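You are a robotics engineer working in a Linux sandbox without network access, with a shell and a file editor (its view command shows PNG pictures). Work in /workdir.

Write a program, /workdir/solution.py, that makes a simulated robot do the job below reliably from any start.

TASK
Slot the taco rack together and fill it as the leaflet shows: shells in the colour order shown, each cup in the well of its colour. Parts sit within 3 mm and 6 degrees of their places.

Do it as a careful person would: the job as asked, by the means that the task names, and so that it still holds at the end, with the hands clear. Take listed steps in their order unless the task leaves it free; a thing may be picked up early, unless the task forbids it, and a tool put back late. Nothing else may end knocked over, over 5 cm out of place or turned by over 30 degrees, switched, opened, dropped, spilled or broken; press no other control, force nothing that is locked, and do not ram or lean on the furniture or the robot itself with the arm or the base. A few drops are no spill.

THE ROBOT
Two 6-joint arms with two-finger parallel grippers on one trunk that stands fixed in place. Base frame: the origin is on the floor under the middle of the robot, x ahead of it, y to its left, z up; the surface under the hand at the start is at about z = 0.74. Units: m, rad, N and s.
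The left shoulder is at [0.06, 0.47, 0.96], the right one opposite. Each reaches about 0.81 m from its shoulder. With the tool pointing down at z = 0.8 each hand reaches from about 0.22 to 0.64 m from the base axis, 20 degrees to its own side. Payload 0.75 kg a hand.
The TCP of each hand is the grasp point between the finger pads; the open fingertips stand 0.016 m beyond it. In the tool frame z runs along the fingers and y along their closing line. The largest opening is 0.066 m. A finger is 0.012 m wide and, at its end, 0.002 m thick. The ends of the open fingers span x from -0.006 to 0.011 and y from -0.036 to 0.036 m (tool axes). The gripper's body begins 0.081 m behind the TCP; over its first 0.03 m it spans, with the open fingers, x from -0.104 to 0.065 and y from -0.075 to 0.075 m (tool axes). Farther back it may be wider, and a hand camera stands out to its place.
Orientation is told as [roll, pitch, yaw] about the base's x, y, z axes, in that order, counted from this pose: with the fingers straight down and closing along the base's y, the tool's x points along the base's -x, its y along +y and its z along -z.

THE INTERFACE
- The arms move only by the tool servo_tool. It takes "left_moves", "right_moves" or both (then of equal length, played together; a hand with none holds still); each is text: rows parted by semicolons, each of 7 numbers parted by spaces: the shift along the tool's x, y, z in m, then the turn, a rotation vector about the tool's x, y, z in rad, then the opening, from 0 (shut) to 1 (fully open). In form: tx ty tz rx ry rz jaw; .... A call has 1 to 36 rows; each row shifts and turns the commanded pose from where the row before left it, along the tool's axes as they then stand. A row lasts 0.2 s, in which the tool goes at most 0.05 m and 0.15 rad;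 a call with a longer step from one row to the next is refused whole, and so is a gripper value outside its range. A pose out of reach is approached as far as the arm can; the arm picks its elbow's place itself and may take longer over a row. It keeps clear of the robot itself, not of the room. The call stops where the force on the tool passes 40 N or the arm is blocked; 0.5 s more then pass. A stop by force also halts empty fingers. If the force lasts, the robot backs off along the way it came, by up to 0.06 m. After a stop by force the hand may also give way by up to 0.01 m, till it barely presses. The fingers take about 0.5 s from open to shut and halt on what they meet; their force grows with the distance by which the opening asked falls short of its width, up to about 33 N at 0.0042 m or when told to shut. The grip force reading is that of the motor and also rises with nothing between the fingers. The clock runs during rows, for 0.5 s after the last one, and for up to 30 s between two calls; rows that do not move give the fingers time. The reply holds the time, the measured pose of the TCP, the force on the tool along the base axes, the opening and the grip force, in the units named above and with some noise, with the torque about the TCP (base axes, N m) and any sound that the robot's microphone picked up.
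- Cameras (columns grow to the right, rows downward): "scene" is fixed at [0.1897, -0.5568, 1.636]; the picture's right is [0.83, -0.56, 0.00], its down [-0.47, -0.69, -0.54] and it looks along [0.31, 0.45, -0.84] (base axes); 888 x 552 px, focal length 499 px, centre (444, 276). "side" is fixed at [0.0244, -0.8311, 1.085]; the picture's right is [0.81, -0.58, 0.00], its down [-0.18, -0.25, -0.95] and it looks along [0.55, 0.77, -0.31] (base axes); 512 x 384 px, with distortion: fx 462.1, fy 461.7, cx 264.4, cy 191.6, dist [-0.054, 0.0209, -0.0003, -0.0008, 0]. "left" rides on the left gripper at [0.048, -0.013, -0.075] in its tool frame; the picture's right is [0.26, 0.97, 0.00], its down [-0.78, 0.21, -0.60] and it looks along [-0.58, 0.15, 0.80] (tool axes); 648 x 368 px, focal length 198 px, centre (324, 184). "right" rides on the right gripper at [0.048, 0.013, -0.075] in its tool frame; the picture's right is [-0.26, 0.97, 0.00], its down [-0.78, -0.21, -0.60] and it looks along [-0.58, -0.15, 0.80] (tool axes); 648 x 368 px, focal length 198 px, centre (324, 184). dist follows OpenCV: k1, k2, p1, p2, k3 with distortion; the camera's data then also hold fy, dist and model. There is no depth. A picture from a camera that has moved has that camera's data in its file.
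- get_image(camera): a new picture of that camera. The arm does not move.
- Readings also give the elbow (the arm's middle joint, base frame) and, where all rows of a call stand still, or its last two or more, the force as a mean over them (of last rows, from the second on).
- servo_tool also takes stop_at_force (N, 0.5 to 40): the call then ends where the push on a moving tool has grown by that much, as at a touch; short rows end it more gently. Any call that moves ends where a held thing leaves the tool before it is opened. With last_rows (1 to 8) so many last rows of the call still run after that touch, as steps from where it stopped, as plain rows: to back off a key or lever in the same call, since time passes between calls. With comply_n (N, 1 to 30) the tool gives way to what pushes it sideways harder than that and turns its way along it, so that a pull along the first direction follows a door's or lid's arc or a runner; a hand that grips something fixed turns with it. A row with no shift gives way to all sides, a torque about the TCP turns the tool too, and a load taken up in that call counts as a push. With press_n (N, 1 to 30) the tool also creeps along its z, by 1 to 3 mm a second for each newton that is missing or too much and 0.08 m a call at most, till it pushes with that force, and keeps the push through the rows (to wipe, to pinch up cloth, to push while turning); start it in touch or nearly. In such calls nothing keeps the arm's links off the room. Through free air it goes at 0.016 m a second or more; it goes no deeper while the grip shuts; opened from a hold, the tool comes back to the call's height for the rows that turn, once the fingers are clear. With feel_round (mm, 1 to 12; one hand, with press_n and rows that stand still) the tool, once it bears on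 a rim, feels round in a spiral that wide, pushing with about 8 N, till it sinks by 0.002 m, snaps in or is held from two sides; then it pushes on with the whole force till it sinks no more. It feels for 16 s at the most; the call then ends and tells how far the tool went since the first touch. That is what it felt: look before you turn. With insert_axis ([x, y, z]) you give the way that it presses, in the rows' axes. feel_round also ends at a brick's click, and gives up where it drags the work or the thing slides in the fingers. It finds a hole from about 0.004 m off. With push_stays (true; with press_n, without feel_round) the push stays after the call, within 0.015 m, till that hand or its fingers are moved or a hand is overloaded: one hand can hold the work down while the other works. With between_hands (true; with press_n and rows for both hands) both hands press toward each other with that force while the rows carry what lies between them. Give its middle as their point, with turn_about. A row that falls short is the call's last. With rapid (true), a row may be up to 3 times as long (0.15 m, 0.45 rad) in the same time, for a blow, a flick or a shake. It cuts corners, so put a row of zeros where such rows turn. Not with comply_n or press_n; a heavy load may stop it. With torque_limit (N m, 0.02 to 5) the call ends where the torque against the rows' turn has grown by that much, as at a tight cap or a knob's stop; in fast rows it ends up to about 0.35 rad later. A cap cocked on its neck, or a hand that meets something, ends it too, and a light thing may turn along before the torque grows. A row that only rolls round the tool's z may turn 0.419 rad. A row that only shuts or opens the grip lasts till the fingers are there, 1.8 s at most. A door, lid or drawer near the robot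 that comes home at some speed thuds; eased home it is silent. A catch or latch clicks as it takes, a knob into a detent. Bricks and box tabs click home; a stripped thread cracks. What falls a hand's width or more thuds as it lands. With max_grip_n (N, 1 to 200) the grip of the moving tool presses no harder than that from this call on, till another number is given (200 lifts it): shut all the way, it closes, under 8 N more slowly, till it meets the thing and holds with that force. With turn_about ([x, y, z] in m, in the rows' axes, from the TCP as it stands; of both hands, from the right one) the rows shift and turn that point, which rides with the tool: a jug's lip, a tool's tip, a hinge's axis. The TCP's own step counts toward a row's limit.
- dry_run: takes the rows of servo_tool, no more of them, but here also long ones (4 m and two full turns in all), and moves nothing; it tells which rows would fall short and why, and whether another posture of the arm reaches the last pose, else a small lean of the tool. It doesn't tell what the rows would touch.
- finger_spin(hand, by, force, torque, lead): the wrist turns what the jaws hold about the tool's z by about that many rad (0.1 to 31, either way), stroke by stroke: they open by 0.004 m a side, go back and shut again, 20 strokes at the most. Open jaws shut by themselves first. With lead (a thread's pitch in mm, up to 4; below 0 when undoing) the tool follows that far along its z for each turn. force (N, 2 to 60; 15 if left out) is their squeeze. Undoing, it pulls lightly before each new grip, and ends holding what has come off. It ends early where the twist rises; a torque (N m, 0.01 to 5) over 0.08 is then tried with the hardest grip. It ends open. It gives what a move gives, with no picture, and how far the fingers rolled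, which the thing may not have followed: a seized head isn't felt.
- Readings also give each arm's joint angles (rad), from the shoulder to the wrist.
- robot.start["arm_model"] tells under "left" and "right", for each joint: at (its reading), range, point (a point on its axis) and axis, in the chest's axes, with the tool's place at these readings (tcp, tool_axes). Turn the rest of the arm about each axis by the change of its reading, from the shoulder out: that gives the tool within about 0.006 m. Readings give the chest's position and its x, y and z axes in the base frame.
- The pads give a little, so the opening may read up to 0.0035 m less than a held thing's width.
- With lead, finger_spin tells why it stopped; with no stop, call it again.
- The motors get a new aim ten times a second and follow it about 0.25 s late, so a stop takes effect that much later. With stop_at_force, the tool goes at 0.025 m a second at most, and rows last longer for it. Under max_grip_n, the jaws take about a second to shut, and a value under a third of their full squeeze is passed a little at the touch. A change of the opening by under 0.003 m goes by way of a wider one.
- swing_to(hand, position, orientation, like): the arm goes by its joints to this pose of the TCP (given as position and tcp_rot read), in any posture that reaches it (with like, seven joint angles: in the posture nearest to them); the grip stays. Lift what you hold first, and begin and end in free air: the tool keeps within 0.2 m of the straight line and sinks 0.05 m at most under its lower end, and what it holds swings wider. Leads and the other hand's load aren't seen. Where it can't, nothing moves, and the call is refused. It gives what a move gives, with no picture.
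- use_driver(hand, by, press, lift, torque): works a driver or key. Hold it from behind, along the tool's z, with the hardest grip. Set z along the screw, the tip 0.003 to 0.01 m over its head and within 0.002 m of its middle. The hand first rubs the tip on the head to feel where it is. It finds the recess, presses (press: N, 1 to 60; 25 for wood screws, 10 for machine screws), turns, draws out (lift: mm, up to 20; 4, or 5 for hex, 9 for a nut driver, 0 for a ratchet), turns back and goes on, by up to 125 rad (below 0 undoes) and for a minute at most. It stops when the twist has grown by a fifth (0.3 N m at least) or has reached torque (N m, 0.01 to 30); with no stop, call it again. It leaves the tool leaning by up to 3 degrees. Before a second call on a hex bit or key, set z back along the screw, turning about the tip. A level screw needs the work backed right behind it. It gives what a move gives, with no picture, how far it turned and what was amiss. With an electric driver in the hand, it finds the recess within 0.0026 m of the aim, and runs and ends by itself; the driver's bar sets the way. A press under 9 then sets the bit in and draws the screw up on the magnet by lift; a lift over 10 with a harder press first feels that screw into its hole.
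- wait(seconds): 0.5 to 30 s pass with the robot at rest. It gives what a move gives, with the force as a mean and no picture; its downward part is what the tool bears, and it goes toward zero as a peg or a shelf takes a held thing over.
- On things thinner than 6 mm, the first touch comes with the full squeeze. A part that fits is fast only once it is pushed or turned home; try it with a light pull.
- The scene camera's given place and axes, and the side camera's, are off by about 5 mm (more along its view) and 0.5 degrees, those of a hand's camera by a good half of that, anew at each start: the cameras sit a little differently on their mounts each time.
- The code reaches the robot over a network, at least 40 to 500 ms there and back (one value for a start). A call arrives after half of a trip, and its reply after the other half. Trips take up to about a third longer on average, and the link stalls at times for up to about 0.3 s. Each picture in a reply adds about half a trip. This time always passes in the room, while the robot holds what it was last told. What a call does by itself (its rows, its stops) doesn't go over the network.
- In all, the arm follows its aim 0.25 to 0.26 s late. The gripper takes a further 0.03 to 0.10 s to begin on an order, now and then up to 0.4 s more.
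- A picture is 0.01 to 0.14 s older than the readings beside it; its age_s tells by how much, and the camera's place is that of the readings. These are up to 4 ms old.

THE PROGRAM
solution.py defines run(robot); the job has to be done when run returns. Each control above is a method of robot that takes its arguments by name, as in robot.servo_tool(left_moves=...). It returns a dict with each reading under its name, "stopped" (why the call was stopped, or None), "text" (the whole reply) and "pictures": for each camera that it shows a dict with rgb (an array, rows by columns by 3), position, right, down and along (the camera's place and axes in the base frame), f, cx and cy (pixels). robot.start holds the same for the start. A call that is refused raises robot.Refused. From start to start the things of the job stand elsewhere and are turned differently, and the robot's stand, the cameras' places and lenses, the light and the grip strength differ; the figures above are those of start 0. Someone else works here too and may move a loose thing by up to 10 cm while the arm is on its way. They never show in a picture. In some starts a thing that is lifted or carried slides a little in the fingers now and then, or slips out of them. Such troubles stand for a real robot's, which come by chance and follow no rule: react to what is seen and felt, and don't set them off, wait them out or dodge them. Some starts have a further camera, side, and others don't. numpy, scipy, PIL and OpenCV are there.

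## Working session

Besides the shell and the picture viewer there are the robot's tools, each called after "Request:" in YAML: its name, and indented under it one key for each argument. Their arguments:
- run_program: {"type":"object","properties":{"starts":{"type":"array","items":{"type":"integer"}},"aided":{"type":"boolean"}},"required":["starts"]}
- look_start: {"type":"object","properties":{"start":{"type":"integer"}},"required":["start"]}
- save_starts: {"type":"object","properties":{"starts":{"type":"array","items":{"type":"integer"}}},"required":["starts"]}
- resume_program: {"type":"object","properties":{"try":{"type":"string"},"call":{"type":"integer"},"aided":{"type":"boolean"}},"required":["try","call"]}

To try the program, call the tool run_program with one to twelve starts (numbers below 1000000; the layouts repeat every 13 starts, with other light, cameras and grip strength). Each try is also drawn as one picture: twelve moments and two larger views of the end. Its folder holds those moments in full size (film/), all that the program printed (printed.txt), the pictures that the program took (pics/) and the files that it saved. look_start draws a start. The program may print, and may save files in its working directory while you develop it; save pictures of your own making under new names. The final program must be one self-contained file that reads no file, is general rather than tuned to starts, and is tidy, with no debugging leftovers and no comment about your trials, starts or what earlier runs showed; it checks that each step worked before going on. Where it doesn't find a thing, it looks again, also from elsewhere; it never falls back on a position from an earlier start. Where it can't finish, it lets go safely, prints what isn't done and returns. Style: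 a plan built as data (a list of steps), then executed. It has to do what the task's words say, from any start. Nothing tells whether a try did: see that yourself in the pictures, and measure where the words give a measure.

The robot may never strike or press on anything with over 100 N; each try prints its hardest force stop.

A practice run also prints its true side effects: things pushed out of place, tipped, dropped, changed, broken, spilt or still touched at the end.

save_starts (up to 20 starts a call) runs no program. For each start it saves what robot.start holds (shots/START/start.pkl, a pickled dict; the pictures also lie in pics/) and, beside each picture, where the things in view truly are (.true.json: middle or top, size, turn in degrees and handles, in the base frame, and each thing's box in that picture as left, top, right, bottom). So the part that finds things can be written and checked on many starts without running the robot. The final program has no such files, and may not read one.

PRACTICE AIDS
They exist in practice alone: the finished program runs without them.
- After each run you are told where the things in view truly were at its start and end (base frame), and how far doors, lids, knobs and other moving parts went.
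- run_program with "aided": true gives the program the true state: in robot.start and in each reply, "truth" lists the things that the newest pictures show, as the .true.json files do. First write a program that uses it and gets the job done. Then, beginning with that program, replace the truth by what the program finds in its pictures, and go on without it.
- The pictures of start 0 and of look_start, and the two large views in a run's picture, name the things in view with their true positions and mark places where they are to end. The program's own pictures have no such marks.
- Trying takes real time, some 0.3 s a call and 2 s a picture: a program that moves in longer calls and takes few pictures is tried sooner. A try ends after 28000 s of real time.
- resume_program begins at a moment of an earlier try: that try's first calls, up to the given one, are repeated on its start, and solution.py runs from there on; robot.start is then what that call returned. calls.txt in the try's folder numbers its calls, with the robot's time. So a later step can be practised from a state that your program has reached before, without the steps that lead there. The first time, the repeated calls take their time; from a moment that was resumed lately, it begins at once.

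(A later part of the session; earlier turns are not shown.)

```bash
cd /workdir/dev && cat lib.py tp.py ts.py; cat src/c_kit.py
```

```text
import glob,pickle,sys,time,json
sys.path.insert(0,'/workdir/dev')
for _f in sorted(glob.glob('/workdir/dev/src/*.py')): exec(compile(open(_f).read(),_f,'exec'))
from mont import mont
np.set_printoptions(linewidth=220,suppress=True,precision=2)
from scipy.spatial.transform import Rotation as Rot
def rpy(a): return Rot.from_euler('xyz',a).as_matrix()@np.diag([-1.,1,-1])
def overlay(pic,groups,k=2,crop=None,others=()):
    im=(np.clip(pic.rgb[...,::-1],0,1)**0.8*255).astype(np.uint8)
    im=cv2.resize(im,None,fx=k,fy=k,interpolation=cv2.INTER_CUBIC)
    for parts,pose,col in groups:
        m=visible_marks(pic,parts,pose,others)
        if len(m.point)==0: continue
        px,n=cast(pic,m,pose)
        for p,o in zip(px,m.outline): cv2.circle(im,(int((p[0]*k-.5)*16),int((p[1]*k-.5)*16)),12 if o else 8,col if o else (255,255,0),-1,cv2.LINE_AA,4)
    if crop is not None: im=im[int(crop[1]*k):int(crop[3]*k),int(crop[0]*k):int(crop[2]*k)]
    return im
def mount_of(start,h):
    m=start['arm_model'][h]; u,_,v=np.linalg.svd(np.array(m['tool_axes']).T)
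    return inverse(frame(start[h+'_position'],u@v))@camera_pose(start['pictures'][h])
def fingers(tool,w): return [(FINGERS[s],tool@frame((0,s*w/2,0))) for s in(1,-1)]
def tpose(t):
    n=t['name']; y=t['yaw']*DEG+(np.pi/2 if n in('cross foot','taco shell','slotted holder') else 0)
    return flat(t['centre'][0],t['centre'][1],t['foot_top_z'][0],y)
I4=np.eye(4)
def vpic(v): return Picture(v['data'],v['cam'],v['gain'],pair(FINGERS,v['width'],v['tool']))
from scipy.spatial import cKDTree
def shapefit(make,x0,views,psig,iters=(4,3,2,2,1.5,1.5),sig=2.0):
    """views: list of [pic,prior,slack,others,pose]"""
    x=np.array(x0,float); n=len(x)
    for reach in iters:
        sh=make(x); pert=[make(x+0.1*e) for e in np.eye(n)]; H=np.eye(n)/sig**2; g=(np.array(x0)-x)/sig**2; sup=[]
        for v in views:
            pic,prior,sl,others,pose=v
            f=refine(pic,[(sh,I4)],prior,sl,pose,others,(reach,reach)); v[4]=pose=f.pose; sup.append(f.support)
            m=visible_marks(pic,[(sh,I4)],pose,others,1.5)
            if len(m.point)<8: continue
            A,o,w=edge_terms(pic,m,pose,reach); w=w/(1+(o/max(.6,reach/2.5))**2)**2
            J=[]
            for p in pert:
                k=cKDTree(np.c_[p.point,p.out*.002]).query(np.c_[m.point,m.out*.002])[1]; d=p.point[k]-m.point; t=unit(p.along[k]); d-=t*(d*t).sum(1,keepdims=True)
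                J.append(((d@pose[:3,:3].T)*A[:,:3]).sum(1)/0.1)
            J=np.array(J).T; B=A@sl; K=np.linalg.inv((B.T*w)@B+np.eye(sl.shape[1])); C=(J.T*w)@B
            u=np.linalg.lstsq(sl,gap(pose,prior),rcond=None)[0]
            H+=(J.T*w)@J-C@K@C.T; g+=J.T@(w*o)-C@K@(B.T@(w*o)+u)
        x=x+np.linalg.solve(H,g); print(reach,x.round(2),'sup %.2f'%np.mean(sup))
    print('sd',np.sqrt(np.diag(np.linalg.inv(H))))
    return x
def scat(series,title='',size=(420,300),xr=None,yr=None):
    """series: list of (x,y,bgr,radius)"""
    im=np.full((size[1],size[0],3),255,np.uint8)
    xs=np.concatenate([np.ravel(s[0]) for s in series]); ys=np.concatenate([np.ravel(s[1]) for s in series])
    xr=xr or (xs.min(),xs.max()+1e-9); yr=yr or (ys.min(),ys.max()+1e-9)
    P=lambda x,y:(int(40+(x-xr[0])/(xr[1]-xr[0])*(size[0]-50)),int(size[1]-20-(y-yr[0])/(yr[1]-yr[0])*(size[1]-40)))
    for y in np.linspace(*yr,7): cv2.line(im,P(xr[0],y),P(xr[1],y),(215,215,215)); cv2.putText(im,'%.3g'%y,(0,P(0,y)[1]),0,.35,(0,0,0))
    for x in np.linspace(*xr,5): cv2.putText(im,'%.3g'%x,(P(x,0)[0]-12,size[1]-4),0,.35,(0,0,0))
    for x,y,c,r in series:
        for a,b in zip(np.ravel(x),np.ravel(y)): cv2.circle(im,P(a,b),abs(r),c,-1 if r>0 else 1,cv2.LINE_AA)
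    cv2.putText(im,title,(45,12),0,.45,(0,0,0)); return im
def truth_of(n):
    out={}
    for f in sorted(glob.glob(f'/workdir/shots/{n}/pics/*.true.json')):
        d=json.load(open(f)); d=[v for v in d.values() if isinstance(v,list)][0]
        for t in d: out[(t['name'],tuple(t['centre']))]=t
    return list(out.values())
def scene_of(n,cam='scene'):
    d=pickle.load(open(f'/workdir/shots/{n}/start.pkl','rb'))['pictures'][cam]
    return Picture(d,camera_pose(d),Picture(d,camera_pose(d)).table_gain())
def ortho(pic,img,z=.77,k=600):
    xs,ys=np.meshgrid(np.arange(.9,.1,-1/k),np.arange(.6,-.8,-1/k),indexing='ij')
    px=pic.project(np.dstack([xs,ys,xs*0+z]))
    return cv2.remap(img,(px-.5).astype(np.float32),None,cv2.INTER_LINEAR)
exec(open('/workdir/dev/lib.py').read())
Ls=pickle.load(open('/workdir/dev/layouts.pkl','rb'))
def world(n):
    T=[]
    for t in Ls[n]:
        if not any(t['name']==u['name'] and norm(np.subtract(t['centre'],u['centre']))<.012 for u in T): T.append(t)
    g=lambda name:[level(tpose(t)) for t in T if t['name']==name]
    board=Thing(BOARD_KIND,g('taco board')[0]); H=g('slotted holder')[0]
    if carry(inverse(H),g('cross foot')[0][:3,3])[1]>0: H=H@HALF_TURNS[1]
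    holder=Thing(HOLDER_KIND,H)
    parts=[Thing(k,frame((0,y,.006)),holder) for k,y in HOLDER_STOCK]
    sh=g('taco shell')
    parts+=[Thing(k,p) for k,p in zip([YELLOW_SHELL,PURPLE_SHELL]*2,sh)]+[Thing(RED_CUP,g('salsa cup')[0]),Thing(GREEN_CUP,g('guacamole cup')[0])]
    c=carry(board.pose,BOARD.corners); lf=Thing(LEAFLET_KIND,flat(c[:,0].max()+.02,board.pose[1,3],TABLE,0))
    return board,holder,lf,parts
def draw(things,ways=(),k=420):
    im=np.full((int(.75*k),int(1.15*k),3),255,np.uint8)
    P=lambda p:np.int32(np.c_[(.52-p[:,1])*k,(.87-p[:,0])*k])
    cv2.line(im,*map(tuple,P(np.array([[.17,.5],[.17,-.6]]))),(0,0,0))
    for w,c in ways: cv2.polylines(im,[P(carry(w,at_height(oblong(.34,.146),0)))],True,c,1); cv2.circle(im,tuple(P(carry(w,[[.1285,0,0]]))[0]),3,c,-1)
    for t,c in things: cv2.polylines(im,[cv2.convexHull(P(carry(t.pose,t.kind.shape.corners)))],True,c,1)
    return im
if __name__=='__main__':
    ims=[]
    for n in map(int,sys.argv[1:]):
        board,holder,lf,parts=world(n); t0=time.time()
        h=plan_haul(board,SEATS,parts,[holder,lf],0)
        if h is None: print(n,'stay',building_effort(board.pose[None],SEATS,parts)); ims.append(draw([(t,(0,0,0)) for t in parts+[board,holder,lf]])); continue
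        e=h.way[-1]
        print(n,'cost %.1f effort %.1f'%(h.cost,building_effort(e[None],SEATS,parts)[0]),e[:2,3],round(yaw_of(e)/DEG),h.side,h.pinch[1],h.steps,[t.kind.name for t in h.in_the_way],'%.1fs'%(time.time()-t0))
        ims.append(draw([(t,(0,0,255) if t in h.in_the_way else (0,0,0)) for t in parts+[board,holder,lf]],[(w,(200,200,200)) for w in h.way[::2]]+[(h.way[h.steps],(255,0,0)),(e,(0,150,0))]))
        cv2.putText(ims[-1],str(n),(5,20),0,.6,(0,0,0))
    mont(ims,'/workdir/dev/v/plan.png',4)
"""offline shell planner test"""
exec(open('/workdir/dev/tp.py').read().split("if __name__")[0])
TT={0:(52,-61),1:(52,-67),2:(53,-67),3:(52.5,-61.5),4:(52,-59),5:(51,-64),6:(52,-51),7:(51,-61),8:(53,-66),9:(53,-63),10:(52,-62),11:(52,-47),12:(53,-61)}
np.set_printoptions(precision=0)
if __name__=='__main__':
  for n in map(int,sys.argv[1:]):
    b,h,l,p=world(n); tt=Thing(TURNTABLE_KIND,flat(*np.array(TT[n])/100,TABLE,0)); o=[]
    for t in p[4:8]:
        B=FURNITURE+[x.body for x in [tt,h,l]+p if x is not t]; P0=t.place; s=str((t.pose[:2,3]*100).round())
        for k in range(4):
            c=np.min([taking(sd,t.kind,t.pose,B).min(0) for sd in SHOULDERS],0)
            s+=' %.0f@%d'%(c.min(),c.argmin())
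            if c.min()<14: break
            cost,side,tug=best_tug(t,B); s+='(r%.0f tug %.0f)'%(remoteness(t.kind,t.pose)*1e3,cost)
            if np.isinf(cost): break
            t.place=t.pose@tug[2]
        t.place=P0; o.append(s)
    print(n,' | '.join(o))


# ---------------------------------------------------------------- the kit, measured in m or mm

TABLE = 0.74
TABLE_FRONT = 0.17
PLATE = 5 * MM
BOARD_SIZE = (0.340, 0.146, 0.018)
BOARD_TOP = BOARD_SIZE[2]
SLOTS = (-0.149, 0.077)
SLOT_SIZE = (6 * MM, 0.102)
WELLS = {'red': (0.1285, 0.035), 'green': (0.1285, -0.035)}
WELL_RADIUS = 0.024
RING_RADIUS = 0.0305


def make_board():
    length, width, _ = BOARD_SIZE
    bend = 0.010
    quarters = circle(bend, count=16)
    outline = np.vstack([np.roll(quarters, 4 - 4 * i, 0)[:5] + corner
                         for i, corner in enumerate(oblong(length - 2 * bend, width - 2 * bend))])
    lines = []
    for x in SLOTS:
        lines += drawn(oblong(*SLOT_SIZE, (x, 0)), BOARD_TOP, 'dark')
    for colour, centre in WELLS.items():
        lines += drawn(circle(RING_RADIUS, centre), BOARD_TOP, colour)
    return Shape(prism(outline, 0, BOARD_TOP), 'wood', lines, creases=False)


def make_cup(tone):
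    profile = [(20.8, 0), (24, 11), (26.6, 27), (28, 40), (25, 40), (24.6, 35)]
    return Shape(skin([at_height(circle(r * MM, count=36), z * MM) for r, z in profile]), tone)


def make_shell(tone):
    rings, wall = [], 2.2
    for angle in np.linspace(0, np.pi, 25):
        x, z = -68 * np.cos(angle), 2.5 + 58.5 * abs(np.sin(angle)) ** 1.07
        y = 9.8 + 0.13 * z
        half = [(9.8, 0), (y, z), (y - wall, z), (10.1 - wall, wall)]
        rings.append(np.array([(x, y, z) for y, z in half] + [(x, -y, z) for y, z in half[::-1]]) * MM)
    return Shape(skin(rings), tone, creases=False)


BOARD = make_board()
FOOT = plate([(48.3, 0), (50, 1.7), (50, 36.7), (44.7, 42), (35.1, 42), (33.6, 38.9), (33.6, 22), (27.2, 22),
              (27.2, 38.9), (25.7, 42)], 'orange')
RAIL = plate([(108, 0), (110, 3), (110, 15.7), (116.2, 15.7), (116.2, 3), (118.2, 0), (127, 0), (127, 38), (121, 44)]
             + [(bay + x, z) for bay in (75, 25) for x, z in
                ((18.3, 44), (15.4, 40.3), (11.6, 14), (-11.6, 14), (-15.4, 40.3), (-18.3, 44))], 'teal')
HOLDER = Shape(prism(oblong(0.080, 0.137), 0, 0.022))
TURNTABLE = Shape(prism(circle(0.097), 0, 0.014) + [face for centre in circle(0.08, count=8)
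                                                    for face in prism(oblong(MM, MM, centre), 0.014, 0.038)],
                  lines=drawn(circle(0.097), 0.014, 'wood'))
LEAFLET = Shape(prism([(0, 0), (0.004, 0), (0.138, 0.265), (0.134, 0.265)], -0.21, 0.21, (X, Z, -Y)), 'paper', spacing=4 * MM)


def make_finger(side):
    """A finger, a little oversize, with its tip's inner edge in the plane y = 0."""
    sections = [(17, -2.5, 9.5, -0.7, 2.7), (-24, -17, 17, 2.8, 20.2), (-38, -22, 20.5, 4.3, 25),
                (-42.5, -24, 25, 4.8, 26.5), (-49, -26, 28.5, 5.3, 26.5), (-56, -28, 28, 6, 26.5),
                (-61, -28, 23, 6.3, 27), (-72, -28, 23, 6.3, 40)]
    rings = [np.array([(back, inner, z), (back, outer, z), (front, outer, z), (front, inner, z)]) * [1, side, 1] * MM
             for z, back, front, inner, outer in sections]
    return Shape(skin([ring[::side] for ring in rings]))


def make_finger_edges(side):
    """The straight edges of a finger that its hand's camera sees against the table."""
    edges = [((-3.01, 0.26, 11.58), (-24.58, 6.23, -48.26), -X), ((9.03, 4.56, 10.41), (15.9, 19.15, -23.42), X + Y / 3),
             ((24.12, 8.71, -44.31), (23.95, 20.05, -42.66), X + Z), ((7.43, 0.01, 15.73), (-0.07, -0.2, 15.32), Z),
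             ((5.98, 7.36, -55.81), (13.88, 7.56, -55.74), Z)]
    mirror = np.array([1, side, 1])
    return Shape([], lines=[(a * mirror * MM, b * mirror * MM, X - Z, out * mirror, 'grey') for a, b, out in edges],
                 spacing=0.7 * MM)


FINGERS = {side: make_finger(side) for side in (1, -1)}
FINGER_EDGES = {side: make_finger_edges(side) for side in (1, -1)}
PALM = Shape(prism(oblong(0.169, 0.150, (-0.0195, 0)), -0.130, -0.081))
WRIST = Shape(prism(circle(0.055, count=8), -0.260, -0.130))
LINK = Shape(prism(circle(0.05, count=8), -0.04, 0.33))
TRUNK = (Shape(prism(oblong(0.4, 1.6, (TABLE_FRONT - 0.2, 0)), TABLE, 0.838)), SAME)
FURNITURE = [(Shape(prism(oblong(2, 3), TABLE - 0.04, TABLE)), SAME), TRUNK]
PALM_POINTS = np.vstack([spread_over(PALM, 0.03), WRIST.corners])
FINGER_POINTS = np.array([(3 + side * (5 + 0.28 * back), 2 + 0.39 * back, 15.5 - back)
                          for back in np.arange(0, 70, 7) for side in (-1, 1)]) * MM


def pair(fingers, width, tool=SAME):
    return [(shape, tool @ frame(Y * side * width / 2)) for side, shape in fingers.items()]


def hand_bodies(width, tool):
    return pair(FINGERS, width, tool) + [(PALM, tool), (WRIST, tool)]


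def finger_points(width):
    return np.vstack([(FINGER_POINTS + Y * width / 2) * (1, side, 1) for side in (1, -1)])
```

```bash
cd /workdir/runs && for n in 131 138 134 137 141 130 140; do echo == $n; grep -E "STEP|PRINT|haul|pick|put down|tug" 025_start$n/notes.txt | cut -c1-170 | awk '{k=$0; sub(/^\[[^]]*\] /,"",k); if (k!=p) print; p=k}' | head -48; done
```

```text
== 131
[0 0s] STEP calibrate on the board
[39 128s] STEP bring the board within reach
[44 158s] haul (44.9, array([33.5, -3. ]), -109, 'right', (0.038, np.float64(1.0)), 14, ['yellow shell', 'red cup'])
[44 158s] pick yellow shell right cost 0.44 grip 1 [ 29.8 -11.7]
[54 199s] put down yellow shell [24.  8.]
[60 212s] pick red cup right cost 2.75 grip 3 [47.   2.8]
[71 232s] put down red cup [ 31.5 -29.5]
[87 267s] PRINT bring the board within reach: the fingers met something on the way to the board
[89 272s] haul (32.4, array([33.5, -5.5]), -110, 'right', (0.038, np.float64(1.0)), 14, [])
[97 290s] PRINT bring the board within reach: the fingers met something on the way to the board
[99 294s] haul (36.9, array([33.5, -5.5]), -110, 'right', (0.038, np.float64(1.0)), 14, ['purple shell'])
[99 294s] pick purple shell right cost 0.00 grip 0 [ 41.6 -33. ]
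[108 318s] put down purple shell [ 36.5 -37. ]
[122 349s] PRINT bring the board within reach: the fingers met something on the way to the board
[124 354s] haul (32.0, array([33.5, -5.5]), -110, 'right', (0.038, np.float64(1.0)), 14, [])
[131 371s] PRINT bring the board within reach: the fingers met something on the way to the board
[133 376s] haul (32.0, array([33.5, -5.5]), -110, 'right', (0.038, np.float64(1.0)), 14, [])
[142 398s] PRINT bring the board within reach: the fingers met something on the way to the board
[144 402s] haul (32.0, array([33.5, -5.5]), -110, 'right', (0.038, np.float64(1.0)), 14, [])
[153 424s] PRINT bring the board within reach: the fingers met something on the way to the board
[153 424s] STEP put everything down and take the hands away
[156 434s] PRINT Not done: bring the board within reach; set in the outer cross foot; set in the inner cross foot; set in the first rail; set in the second rail; set in a
== 138
[0 0s] STEP calibrate on the board
[38 118s] STEP bring the board within reach
[46 166s] haul (49.0, array([36., -3.]), -108, 'right', (0.04, np.float64(1.0)), 14, ['red cup', 'green cup'])
[46 166s] pick red cup right cost 0.00 grip 1 [37.9 -3.7]
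[56 201s] put down red cup [24.   5.5]
[63 218s] pick green cup right cost 0.28 grip 1 [ 41.1 -25.8]
[73 236s] put down green cup [ 26.5 -24.5]
[88 266s] PRINT bring the board within reach: the fingers met something on the way to the board
[90 270s] haul (39.3, array([36., -3.]), -108, 'right', (0.04, np.float64(1.0)), 14, [])
[97 285s] PRINT bring the board within reach: the fingers met something on the way to the board
[99 289s] haul (39.3, array([36., -3.]), -108, 'right', (0.04, np.float64(1.0)), 14, [])
[107 307s] PRINT bring the board within reach: the fingers met something on the way to the board
[109 311s] haul (39.3, array([36., -3.]), -108, 'right', (0.04, np.float64(1.0)), 14, [])
[116 327s] PRINT bring the board within reach: the fingers met something on the way to the board
[118 331s] haul (39.3, array([36., -3.]), -108, 'right', (0.04, np.float64(1.0)), 14, [])
[126 350s] PRINT bring the board within reach: the fingers met something on the way to the board
[128 354s] haul (39.3, array([36., -3.]), -108, 'right', (0.04, np.float64(1.0)), 14, [])
[136 370s] PRINT bring the board within reach: the fingers met something on the way to the board
[136 370s] STEP put everything down and take the hands away
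[140 383s] PRINT Not done: bring the board within reach; set in the outer cross foot; set in the inner cross foot; set in the first rail; set in the second rail; set in a
== 134
[0 0s] STEP calibrate on the board
[37 115s] STEP bring the board within reach
[41 143s] haul (53.9, array([38.5,  4.5]), 14, 'left', (0.04, np.float64(2.3269134805909024)), 14, ['yellow shell', 'red cup', 'green cup'])
[41 143s] pick yellow shell right cost 0.00 grip 0 [32.9 -5.9]
[51 173s] put down yellow shell [ 24.  -14.5]
[57 188s] pick red cup right cost 1.85 grip 4 [ 44.  -10.7]
[66 203s] put down red cup [26.5 15.5]
[73 217s] pick green cup left cost 0.00 grip 1 [44.5 10.1]
[84 241s] put down green cup [49.  40.5]
[115 293s] haul None
[115 293s] STEP set in the outer cross foot
[115 293s] pick cross foot left cost 0.00 grip 3 [44.8 20.5]
[193 430s] STEP set in the inner cross foot
[193 430s] pick cross foot left cost 0.00 grip 3 [46.3 23.5]
[232 503s] STEP set in the first rail
[232 503s] pick notched rail left cost 0.05 grip 3 [47.5 26.9]
[266 561s] STEP set in the second rail
[266 561s] pick notched rail left cost 0.00 grip 3 [48.8 30.2]
[307 624s] STEP set in a yellow shell in bay 1
[307 624s] pick yellow shell right cost 0.00 grip 0 [ 39.8 -27.6]
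[355 704s] STEP set in a yellow shell in bay 3
[355 704s] pick yellow shell right cost 2.68 grip 2 [ 23.8 -14.5]
[391 767s] STEP set in a purple shell in bay 2
[391 767s] pick purple shell right cost 1.36 grip 1 [ 59.8 -29.4]
[440 839s] STEP set in a purple shell in bay 4
[440 839s] pick purple shell right cost 11.59 grip 3 [ 64.3 -38.6]
[499 932s] STEP set in the red cup
[499 932s] pick red cup left cost 0.31 grip 1 [26.5 15.5]
[536 1003s] STEP set in the green cup
[536 1003s] haul None
[536 1003s] PRINT set in the green cup: no arm could take a green cup to its place
[538 1029s] haul None
[538 1029s] PRINT set in the green cup: no arm could take a green cup to its place
[538 1029s] haul None
[538 1029s] PRINT set in the green cup: no arm could take a green cup to its place
[538 1029s] haul None
[538 1029s] PRINT set in the green cup: no arm could take a green cup to its place
[538 1029s] haul None
[538 1029s] PRINT set in the green cup: no arm could take a green cup to its place
[538 1029s] haul None
[538 1029s] PRINT set in the green cup: no arm could take a green cup to its place
[538 1029s] STEP put everything down and take the hands away
[540 1071s] PRINT Not done: set in the green cup; look the rack over; take the hands away
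== 137
[0 0s] STEP calibrate on the board
[37 128s] STEP bring the board within reach
[39 130s] haul (33.5, array([38.5, -0.5]), -13, 'left', (0.038, np.float64(2.3269134805909024)), 14, [])
[61 189s] haul None
[61 189s] STEP set in the outer cross foot
[61 189s] pick cross foot left cost 0.00 grip 3 [43.4 19.9]
[97 259s] STEP set in the inner cross foot
[97 259s] pick cross foot left cost 4.92 grip 6 [42.6 23.4]
[127 326s] STEP set in the first rail
[127 326s] pick notched rail left cost 0.69 grip 3 [41.7 26.8]
[171 399s] STEP set in the second rail
[171 399s] pick notched rail left cost 0.11 grip 2 [41.  30.5]
[210 454s] STEP set in a yellow shell in bay 1
[210 454s] pick yellow shell right cost 0.00 grip 0 [ 49.9 -27.7]
[255 534s] STEP set in a yellow shell in bay 3
[255 534s] pick yellow shell right cost 0.44 grip 1 [ 62.3 -44.4]
[314 624s] PRINT set in a yellow shell in bay 3: the yellow shell does not sit well
[324 654s] STEP set in a purple shell in bay 2
[324 654s] pick purple shell right cost 0.54 grip 0 [ 42.2 -40.7]
[361 722s] STEP set in a purple shell in bay 4
[361 722s] pick purple shell right cost 5.17 grip 2 [ 67.  -28.7]
[413 800s] STEP set in the red cup
[413 800s] haul None
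[413 800s] PRINT set in the red cup: no arm could take a red cup to its place
[415 824s] haul None
[415 824s] PRINT set in the red cup: no arm could take a red cup to its place
[416 847s] haul None
[416 847s] PRINT set in the red cup: no arm could take a red cup to its place
[416 847s] haul None
[416 847s] PRINT set in the red cup: no arm could take a red cup to its place
[416 847s] haul None
[416 847s] PRINT set in the red cup: no arm could take a red cup to its place
[416 847s] haul None
[416 847s] PRINT set in the red cup: no arm could take a red cup to its place
[416 847s] STEP put everything down and take the hands away
[418 888s] PRINT Not done: set in the red cup; set in the green cup; look the rack over; take the hands away
== 141
[0 0s] STEP calibrate on the board
[37 108s] STEP bring the board within reach
[39 110s] haul None
[39 110s] STEP set in the outer cross foot
[39 110s] pick cross foot left cost 0.00 grip 3 [49.1 31.9]
[72 199s] STEP set in the inner cross foot
[72 199s] haul None
[72 199s] PRINT set in the inner cross foot: no arm could take a cross foot to its place
[75 234s] haul None
[75 234s] PRINT set in the inner cross foot: no arm could take a cross foot to its place
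[76 265s] haul None
[76 265s] PRINT set in the inner cross foot: no arm could take a cross foot to its place
[77 296s] haul None
[77 296s] PRINT set in the inner cross foot: no arm could take a cross foot to its place
[78 327s] haul None
[78 327s] PRINT set in the inner cross foot: no arm could take a cross foot to its place
[79 359s] haul None
[79 359s] PRINT set in the inner cross foot: no arm could take a cross foot to its place
[79 359s] STEP put everything down and take the hands away
[81 400s] PRINT Not done: set in the inner cross foot; set in the first rail; set in the second rail; set in a yellow shell in bay 1; set in a yellow shell in bay 3; set 
== 130
[0 0s] STEP calibrate on the board
[37 120s] STEP bring the board within reach
[42 153s] haul (45.1, array([36.,  2.]), -120, 'right', (0.04, np.float64(1.2741556778080376)), 14, ['red cup'])
[42 153s] pick red cup right cost 0.00 grip 1 [ 35.6 -17.3]
[52 180s] put down red cup [ 34.  -24.5]
[81 234s] haul None
[81 234s] STEP set in the outer cross foot
[81 234s] pick cross foot left cost 0.00 grip 3 [52.3 18.8]
[151 364s] STEP set in the inner cross foot
[151 364s] pick cross foot left cost 0.02 grip 3 [53.2 22.5]
[189 442s] STEP set in the first rail
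[189 442s] pick notched rail left cost 0.00 grip 3 [53.9 25.9]
[231 517s] STEP set in the second rail
[231 517s] pick notched rail left cost 0.00 grip 3 [54.6 29.4]
[274 598s] STEP set in a yellow shell in bay 1
[274 598s] pick yellow shell right cost 0.59 grip 1 [ 46.3 -31.8]
[285 630s] put down yellow shell [24.  8.]
[291 647s] pick yellow shell left cost 0.00 grip 0 [24.1  8. ]
[387 790s] PRINT set in a yellow shell in bay 1: the yellow shell would not go in
[389 792s] put down yellow shell [31.5 18. ]
[395 810s] pick yellow shell left cost 0.00 grip 0 [31.4 18.1]
[437 890s] STEP set in a yellow shell in bay 3
[437 890s] pick yellow shell right cost 9.80 grip 4 [ 74.  -41.6]
[447 915s] put down yellow shell [24. 18.]
[455 941s] pick yellow shell left cost 0.00 grip 0 [24.3 18.2]
[494 1012s] STEP set in a purple shell in bay 2
[494 1012s] pick purple shell right cost 0.44 grip 1 [ 54.7 -44.4]
[506 1042s] put down purple shell [24.  8.]
[514 1067s] pick purple shell left cost 0.46 grip 0 [24.3  8. ]
[548 1134s] STEP set in a purple shell in bay 4
[548 1134s] tug purple shell right [ 71.1 -29.9] 147.76 tilt 33.00
[560 1166s] pick purple shell right cost 6.74 grip 3 [ 69.8 -32.4]
[609 1249s] PRINT set in a purple shell in bay 4: the purple shell does not sit well
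[622 1286s] STEP set in the red cup
[622 1286s] pick red cup right cost 0.00 grip 1 [ 34.  -24.5]
[657 1352s] STEP set in the green cup
[657 1352s] pick green cup right cost 0.49 grip 1 [ 34.8 -45.4]
[690 1422s] PRINT set in the green cup: the green cup does not sit well
[700 1455s] STEP look the rack over
[717 1522s] haul None
[717 1522s] PRINT look the rack over: no arm could take a yellow shell to its place
[726 1574s] haul None
[726 1574s] PRINT look the rack over: no arm could take a yellow shell to its place
[735 1624s] haul None
[735 1624s] PRINT look the rack over: no arm could take a yellow shell to its place
[744 1676s] haul None
[744 1676s] PRINT look the rack over: no arm could take a yellow shell to its place
[753 1726s] haul None
== 140
[0 0s] STEP calibrate on the board
[38 121s] STEP bring the board within reach
[42 149s] haul (41.8, array([33.5, -0.5]), -113, 'right', (0.04, np.float64(1.2741556778080376)), 14, ['purple shell', 'red cup'])
[42 149s] pick purple shell right cost 0.77 grip 1 [ 34.7 -20. ]
[52 176s] put down purple shell [24.  10.5]
[59 195s] pick red cup right cost 0.12 grip 1 [39.7 -1. ]
[69 212s] put down red cup [ 29.  -24.5]
[97 264s] haul None
[97 264s] STEP set in the outer cross foot
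[97 264s] pick cross foot left cost 0.00 grip 3 [45.8 20.8]
[140 343s] STEP set in the inner cross foot
[140 343s] pick cross foot left cost 0.15 grip 4 [44.4 24. ]
[176 420s] STEP set in the first rail
[176 420s] pick notched rail left cost 0.00 grip 3 [42.7 27.1]
[220 500s] PRINT set in the first rail: the notched rail does not sit well
[230 528s] STEP set in the second rail
[230 528s] pick notched rail left cost 0.03 grip 3 [41.  30.4]
[304 650s] STEP set in a yellow shell in bay 1
[304 650s] pick yellow shell right cost 3.14 grip 2 [ 58.5 -43.2]
[315 680s] put down yellow shell [49. -2.]
[322 700s] pick yellow shell left cost 12.40 grip 3 [48.9 -2.2]
[362 767s] STEP set in a yellow shell in bay 3
[362 767s] pick yellow shell right cost 0.94 grip 1 [ 35.  -39.7]
[404 838s] STEP set in a purple shell in bay 2
[404 838s] pick purple shell left cost 0.46 grip 0 [23.9 10.4]
[439 899s] STEP set in a purple shell in bay 4
[439 899s] pick purple shell right cost 6.37 grip 2 [ 68.4 -31.3]
[488 978s] STEP set in the red cup
[488 978s] pick red cup right cost 0.13 grip 1 [ 29.1 -24.7]
[517 1025s] STEP set in the green cup
[517 1025s] pick green cup right cost 0.02 grip 1 [ 44.5 -34.3]
[548 1080s] STEP look the rack over
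[566 1143s] haul None
[566 1143s] PRINT look the rack over: no arm could take a purple shell to its place
[577 1202s] haul None
[577 1202s] PRINT look the rack over: no arm could take a purple shell to its place
[587 1255s] STEP take the hands away
[589 1269s] PRINT The taco rack is built and filled.
```

```bash
cd /workdir/dev && export OMP_NUM_THREADS=1 OPENBLAS_NUM_THREADS=1 && time python tp.py 0 1 2 3 4 5 6 7 8 9 10 11 12
```

```text
0 cost 45.1 effort 29.1 [0.36 0.02] -120 right 0.04 14 ['red cup'] 6.1s
1 cost 43.0 effort 17.7 [ 0.34 -0.06] -110 right 0.038 14 ['yellow shell', 'red cup'] 3.4s
2 cost 47.4 effort 21.3 [ 0.34 -0.01] -111 right 0.038 14 ['red cup', 'green cup'] 5.0s
3 cost 50.9 effort 29.5 [ 0.36 -0.01] -109 right 0.04 14 ['red cup', 'green cup'] 7.4s
4 cost 53.6 effort 22.8 [0.39 0.04] 15 left 0.04 14 ['yellow shell', 'red cup', 'green cup'] 6.1s
5 cost 48.8 effort 28.9 [0.34 0.09] -67 right 0.04 14 ['red cup', 'green cup'] 4.6s
6 cost 41.7 effort 28.6 [0.41 0.09] -129 right 0.05 14 ['green cup'] 4.8s
7 cost 33.2 effort 27.8 [ 0.39 -0.01] -14 left 0.038 14 [] 4.5s
8 cost 49.6 effort 28.7 [ 0.36 -0.03] -108 right 0.04 14 ['red cup', 'green cup'] 6.2s
9 cost 47.0 effort 28.9 [0.36 0.12] -52 right 0.04 14 ['red cup'] 4.4s
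10 cost 40.5 effort 24.4 [0.39 0.02] -12 right 0.038 14 ['red cup'] 4.3s
11 stay [inf]
12 cost 46.3 effort 23.7 [ 0.36 -0.03] -106 right 0.04 14 ['red cup', 'green cup'] 6.4s
real	1m24.372s
user	1m18.350s
sys	0m5.974s
```

View /workdir/dev/v/plan.png

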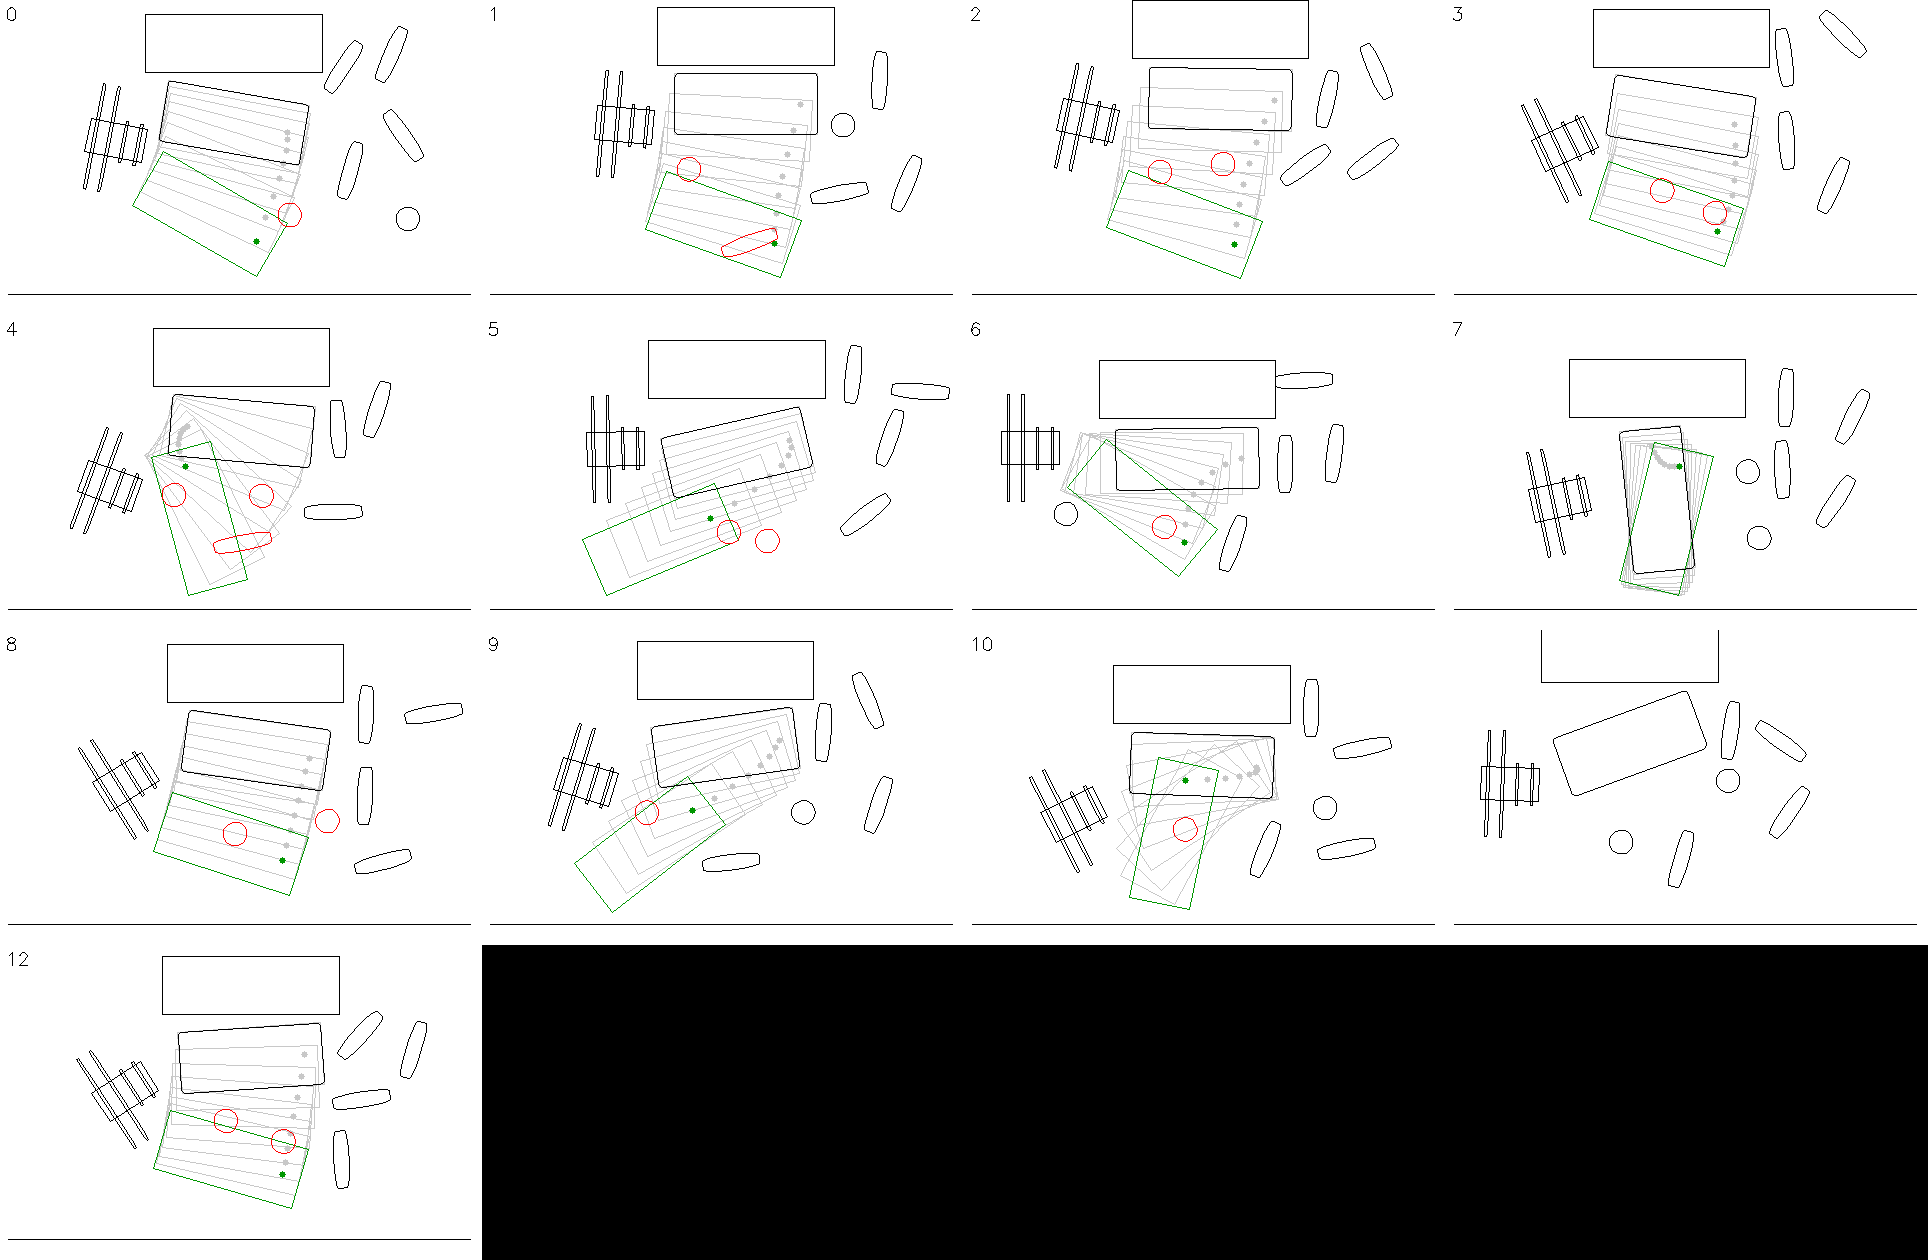

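```bash
cd /workdir/dev && cat mock.py; cat src/a_geo.py | sed -n 1,113p; grep -n "def clearance" -A22 src/b_shape.py
```

```text
"""kinematic stand-in for the robot: catches coding and planning errors only"""
import sys,glob,os
_n='__mock__'
src=''.join(open(f).read() for f in sorted(glob.glob('/workdir/dev/src/*.py')))+open('/workdir/dev/hook.py').read()
open('/tmp/mock_sol.py','w').write(src); exec(compile(src,'/tmp/mock_sol.py','exec'))
REPLAY=True
Ls=pickle.load(open('/workdir/dev/layouts.pkl','rb'))
_t=open('/workdir/dev/tp.py').read(); exec(_t[_t.index('def world'):_t.index('def draw')].replace('level(tpose(t))','level(tpose(t))'))
COL={'board':(150,95,60),'holder':(200,170,120),'leaflet':(235,232,225),'cross foot':(235,100,30),'notched rail':(30,150,150),'yellow shell':(235,175,40),'purple shell':(80,55,100),'red cup':(205,50,45),'green cup':(90,160,60)}
class Mock:
    class Refused(Exception): pass
    def __init__(s,n):
        s.st=pickle.load(open(f'/workdir/shots/{n}/start.pkl','rb')); b,h,l,p=world(n%13); s.board=b; s.things=[b,h,l]+p
        for t in p: t.put(t.pose,None)
        s.n=n; s.rng=np.random.default_rng(n); s.clock=0; s.np=0; s.worst={}
        s.a={}
        for side in SHOULDERS:
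            a=type('A',(),{})(); a.side=side; a.cmd=frame(np.add(s.st[side+'_position'],(0,0,.007)),DOWN); a.w=OPEN; a.off=s.rng.normal(0,.7,6)*OFFSET_SIZES; a.load=None; s.a[side]=a; s.move(a)
        s.start=s.reply(); s.start['pictures']={c:s.st['pictures'][c] for c in('scene','left','right')}
    def move(s,a):
        q=joints_for(a.side,a.cmd); q=np.clip(getattr(a,'q',q),q-lag(q,1),q-lag(q,-1))+s.rng.normal(0,2e-4,6); a.pose=tool_at(a.side,q+a.off); t=a.load
        if t is s.board: t.put(level(a.pose@a.rel),None)
        elif t:
            loc=inverse(s.board.pose)@t.pose; floor=0
            for seat in SEATS:
                if seat.kind is t.kind and norm(loc[:2,3]-seat.place[:2,3])<.01: floor=seat.place[2,3]
            if t.kind.cradle:
                t.place=a.hang
                if t.pose[2,3]<TABLE+floor: t.put(flat(*t.pose[:2,3],TABLE+floor,yaw_of(t.pose)),a)
            elif t.pose[2,3]<TABLE+floor: a.pose=raised(a.pose,TABLE+floor-t.pose[2,3]); q=joints_for(a.side,a.pose)-a.off
        a.q=q
    def reply(s):
        r={'stopped':None,'text':'','clock':s.clock}
        for side,a in s.a.items():
            T=tool_at(side,a.q); r.update({side+'_position':T[:3,3],side+'_tcp_rot':Rotation.from_matrix(T[:3,:3]@DOWN).as_euler('xyz'),side+'_width':a.w,side+'_joint angles':[0]*7})
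        return r
    def servo_tool(s,**k):
        for side,a in s.a.items():
            rows=[np.array(r.split(),float) for r in k.get(side+'_moves','').split(';') if r]; assert len(rows)<=36
            for r in rows:
                assert norm(r[:3])<=.05 and norm(r[3:6])<=.15
                a.cmd=a.cmd@frame(r[:3],turn(r[3:6])); s.clock+=.2; s.move(a)
                if (r[6]==0 or abs(r[6]*OPEN-CRADLE)<1e-5) and not a.load and a.w>r[6]*OPEN+1e-5:
                    tip=carry(a.pose,TIP)[None]; t=min(s.things[:1]+s.things[3:],key=lambda t:float(clearance(tip,[t.body])))
                    a.w=r[6]*OPEN
                    if clearance(tip,[t.body])<.002:
                        a.load=t
                        if t is s.board: a.w=.02; a.rel=inverse(a.pose)@t.pose
                        else:
                            a.w=np.mean(t.kind.widths) if t.kind.widths[0]>0 else .001; rel=inverse(t.pose)@a.pose
                            tw,g=min(itertools.product(t.kind.twins,range(len(t.kind.grips.cost))),key=lambda o:norm(gap(rel,o[0]@t.kind.grips.tool[o[1]])*(5,5,5,1,1,1)))
                            t.place,t.bearer=inverse(tw@t.kind.grips.held[g])@nudged(SAME,s.rng.normal(0,1,6)*(.001,0,.001,0,.02,0)),a; a.hang=t.place
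                elif r[6]>0 and abs(r[6]*OPEN-CRADLE)>1e-5:
                    if a.load: a.load.put(a.load.pose,None); a.load=None
                    a.w=r[6]*OPEN
                pts=carry(a.pose,PALM_POINTS)
                for t in s.things:
                    c=float(clearance(pts,[t.body]))
                    if c<.004 and t is not a.load: note('MOCK palm hit',side,t.kind.name,c*1e3)
                o=[b for b in s.a.values() if b is not a][0]
                if clearance(carry(a.pose,hand_points(a.w)),s.armbodies(o))<.005: note('MOCK arms hit')
        s.clock+=.8; return s.reply()
    def armbodies(s,a):
        u,f,T=links_at(a.side,a.q+a.off); return [(LINK,u),(LINK,f)]+hand_bodies(a.w,T)
    def swing_to(s,hand,position,orientation,like):
        a=s.a[hand]; a.cmd=frame(position,Rotation.from_euler('xyz',orientation).as_matrix()@DOWN); s.move(a); return s.reply()
    def get_image(s,camera):
        d=dict(s.st['pictures'][camera]); s.np+=1
        cam=camera_pose(d)@nudged(SAME,np.array([.004,-.005,.008,.008,-.007,.005])) if camera=='scene' else s.a[camera].pose@drawn_mount(camera)
        H,W=d['rgb'].shape[:2]; k=2; v=View(cam,d['f']*k,np.array([d['cx'],d['cy']])*k,np.array([W,H])*k)
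        im=np.empty((H*k,W*k,3),np.uint8); im[:]=(204,170,117); Zb=np.full((H*k,W*k),9.,np.float32); inv=inverse(cam)
        def fill(tris,cols):
            loc=carry(inv,tris.reshape(-1,3)).reshape(-1,3,3); px=v.project(tris.reshape(-1,3)).reshape(-1,3,2)
            L=[]
            for l,c in zip(loc,cols):
                if l[:,2].min()>.015: L.append((l,c))
                elif l[:,2].max()>.015: q=clipped(l); L+=[(q[[0,i,i+1]],c) for i in range(1,len(q)-1)]
            for l,c in L:
                p=v.centre+v.f*l[:,:2]/l[:,2:]
                lo=np.maximum(np.floor(p.min(0)),0).astype(int); hi=np.minimum(np.ceil(p.max(0)),v.size).astype(int)
                if (hi<=lo).any(): continue
                x,y=np.meshgrid(np.arange(lo[0],hi[0],dtype=np.float32)+.5,np.arange(lo[1],hi[1],dtype=np.float32)+.5,sparse=True)
                A=(p[1,0]-p[0,0])*(p[2,1]-p[0,1])-(p[2,0]-p[0,0])*(p[1,1]-p[0,1])
                if abs(A)<1e-6: continue
                b=[((p[i-2,0]-x)*(p[i-1,1]-y)-(p[i-1,0]-x)*(p[i-2,1]-y))/A for i in range(3)]
                z=1/np.maximum(b[0]/l[0,2]+b[1]/l[1,2]+b[2]/l[2,2],1e-3); zb=Zb[lo[1]:hi[1],lo[0]:hi[0]]
                m=(b[0]>=0)&(b[1]>=0)&(b[2]>=0)&(z<zb); zb[m]=z[m]; im[lo[1]:hi[1],lo[0]:hi[0]][m]=c
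        def body(sh,pose,col):
            t=carry(pose,sh.triangles.reshape(-1,3)).reshape(-1,3,3); n=np.repeat(sh.normals,sh.fans,0)@pose[:3,:3].T
            sg=np.sign((np.cross(t[:,1]-t[:,0],t[:,2]-t[:,0])*n).sum(1))
            if sh in(FOOT,RAIL):
                t,n=[],[]
                o=sh.outline2
                for q in o: t.append(q)
                t=carry(pose,np.array(t).reshape(-1,3)).reshape(-1,3,3); n=unit(np.cross(t[:,1]-t[:,0],t[:,2]-t[:,0])); n*=-np.sign((n*(t[:,0]-cam[:3,3])).sum(1))[:,None]
            f=(n*(t[:,0]-cam[:3,3])).sum(1)<0
            fill(t[f],np.outer(.72+.28*n[f]@unit(np.array([-.3,.35,1])),col))
        for t in s.things: body(*t.body,COL[t.kind.name])
        body(TURNTABLE,flat(.52,-.51 if s.n%13==6 else -.62,TABLE,0),(110,70,45))
        for o,c,z in [(oblong(*SLOT_SIZE,(x,0)),(50,30,20),1e-4) for x in SLOTS]+[(circle(RING_RADIUS,c),COL[n+' cup'],1e-4) for n,c in WELLS.items()]:
            P=carry(s.board.pose,at_height(o,BOARD_TOP+z)); fill(np.array([P[[0,i,i+1]] for i in range(1,len(P)-1)]),[c]*99)
        for a in s.a.values():
            for sh,p in s.armbodies(a):
                if a.side!=camera or sh in FINGERS.values(): body(sh,p,(60,60,60))
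        d['rgb']=cv2.resize(im,(W,H),interpolation=cv2.INTER_AREA); s.clock+=.3
        truth=[dict(name=TRUE_NAME.get(t.kind.name,t.kind.name),centre=carry(t.pose,t.kind.middle),tilt=round(lean_of(t.pose)/DEG),yaw=yaw_of(t.pose)/DEG-(90 if t.kind.name in('cross foot','holder') or 'shell' in t.kind.name else 0)) for t in s.things]
        cv2.imwrite(f'/tmp/mock_{camera}.png',d['rgb'][...,::-1])
        return {'stopped':None,'text':'','pictures':{camera:d},'truth':truth}
from scipy.spatial import Delaunay
for sh in(FOOT,RAIL):
    n0=sh.fans[0]; o=np.vstack([sh.triangles[0,:2],sh.triangles[:n0,2]])[:,[0,2]]; T=o[Delaunay(o).simplices]
    T=[t for t in T if cv2.pointPolygonTest(np.float32(o*1e3),tuple(map(float,t.mean(0)*1e3)),False)>0]
    sh.outline2=[np.insert(t,1,y,1) for t in T for y in(-PLATE/2,PLATE/2)]+list(sh.triangles[2*n0:])
_tug=Job.tug
def tug(job,thing,side,tg):
    real=min(job.robot.robot.things,key=lambda t:norm(t.pose[:3,3]-thing.pose[:3,3])); ci=job.close_in
    def close(*a): ci(*a); real.place=level(thing.pose@tg[2]@inverse(thing.pose)@real.pose); del job.close_in
    job.close_in=close; _tug(job,thing,side,tg)
Job.tug=tug
find_mount=lambda side,*a:(drawn_mount(side),1.)
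if __name__=='__main__':
    for n in map(int,sys.argv[1:]):
        NOTES.clear(); CALLS[0]=0; LOG.clear(); VIEWS.clear(); m=Mock(n); builtins.print('== mock',n); run(m); builtins.print('pictures',m.np)
        open(f'/tmp/mock_{n}.txt','w').write('\n'.join(NOTES)+'\n')
import itertools
from collections import namedtuple
from dataclasses import dataclass

import cv2
import numpy as np
from scipy.optimize import least_squares
from scipy.spatial.transform import Rotation

# ---------------------------------------------------------------- geometry

X, Y, Z = np.eye(3)
MM = 1e-3
DEG = np.pi / 180
SAME = np.eye(4)


def turn(vector):
    """The rotation matrix of a rotation vector."""
    return cv2.Rodrigues(np.asarray(vector, float))[0]


def about(axis, angles):
    """The rotation matrices about a unit axis, for an angle or an array of them."""
    angles, skew = np.asarray(angles)[..., None, None], np.cross(np.eye(3), axis)
    return np.eye(3) + np.sin(angles) * skew + (1 - np.cos(angles)) * (skew @ skew)


def turn_of(rotation):
    """The rotation vector of a rotation matrix."""
    axis = (rotation - rotation.T)[[2, 0, 1], [1, 2, 0]] / 2
    sine, cosine = np.linalg.norm(axis), (np.trace(rotation) - 1) / 2
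    if cosine < -0.9:
        return cv2.Rodrigues(rotation)[0].ravel()
    return axis * np.arctan2(sine, cosine) / max(sine, 1e-12)


def frame(position=(0, 0, 0), rotation=SAME[:3, :3]):
    """A pose, or an array of poses."""
    poses = np.zeros(np.broadcast_shapes(np.shape(position)[:-1], rotation.shape[:-2]) + (4, 4))
    poses[..., :3, :3], poses[..., :3, 3], poses[..., 3, 3] = rotation, position, 1
    return poses


def flat(x, y, z, yaw):
    return frame(np.stack(np.broadcast_arrays(x, y, z), -1), about(Z, yaw))


def inverse(poses):
    back = np.swapaxes(poses[..., :3, :3], -1, -2)
    return frame(-(back @ poses[..., :3, 3:])[..., 0], back)


def carry(poses, points):
    """Points as a pose places them, or as each of an array of poses does."""
    shifts = poses[:3, 3] if poses.ndim == 2 else poses[..., None, :3, 3]
    return np.asarray(points) @ np.swapaxes(poses[..., :3, :3], -1, -2) + shifts


def nudged(pose, step):
    """The pose shifted by step[:3] and turned by step[3:] about its own origin, in world axes."""
    return frame(pose[:3, 3] + step[:3], turn(step[3:]) @ pose[:3, :3])


def raised(pose, height):
    return frame(Z * height) @ pose


def gap(start, end):
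    """The step that nudges start onto end."""
    return np.r_[end[:3, 3] - start[:3, 3], turn_of(end[:3, :3] @ start[:3, :3].T)]


def between(start, end, share):
    return nudged(start, gap(start, end) * share)


def yaw_of(pose):
    return np.arctan2(pose[..., 1, 0], pose[..., 0, 0])


def lean_of(pose):
    return np.arccos(np.clip(pose[2, 2], -1, 1))


def wrap(angle, period=2 * np.pi):
    return (angle + period / 2) % period - period / 2


def unit(vectors):
    return vectors / np.maximum(np.linalg.norm(vectors, axis=-1, keepdims=True), 1e-12)


def norm(vector):
    return float(np.linalg.norm(vector))


def freedom(body, pivot, sizes):
    """Steps of a body (as columns) that come of shifts and turns of given sizes in the pivot's frame."""
    axes = pivot[:3, :3]
    steps = np.zeros((6, 6))
    steps[:3, :3] = steps[3:, 3:] = axes
    steps[:3, 3:] = np.cross(axes.T, body[:3, 3] - pivot[:3, 3]).T
    return steps * np.asarray(sizes)


def grid(x_range, y_range, pitch):
    return np.dstack(np.meshgrid(np.arange(*x_range, pitch), np.arange(*y_range, pitch))).reshape(-1, 2)


def excess(value, limit, scale):
    """A cost that grows with the square of how far the value passes the limit."""
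    return (np.maximum(value - limit, 0) / scale) ** 2
108:def clearance(points, bodies):
109-    """About how far each set of points (the last but one axis) stays from the bodies."""
110-    least = np.ones(points.shape[:-2])
111-    for shape, pose in bodies:
112-        bounds = shape.bounds @ pose[:3, :3].T
113-        least = np.minimum(least, (points @ bounds.T - shape.extents - bounds @ pose[:3, 3]).max(-1).min(-1))
114-    return least
115-
116-
117-def spread_over(shape, spacing=0.012):
118-    """Points on a shape's edges, about the spacing apart."""
119-    shares = np.linspace(0, 1, 30)[:, None, None, None]
120-    points = (shape.triangles * shares + np.roll(shape.triangles, 1, 1) * (1 - shares)).reshape(-1, 3)
121-    return points[np.unique(np.floor(points / spacing), axis=0, return_index=True)[1]]
```

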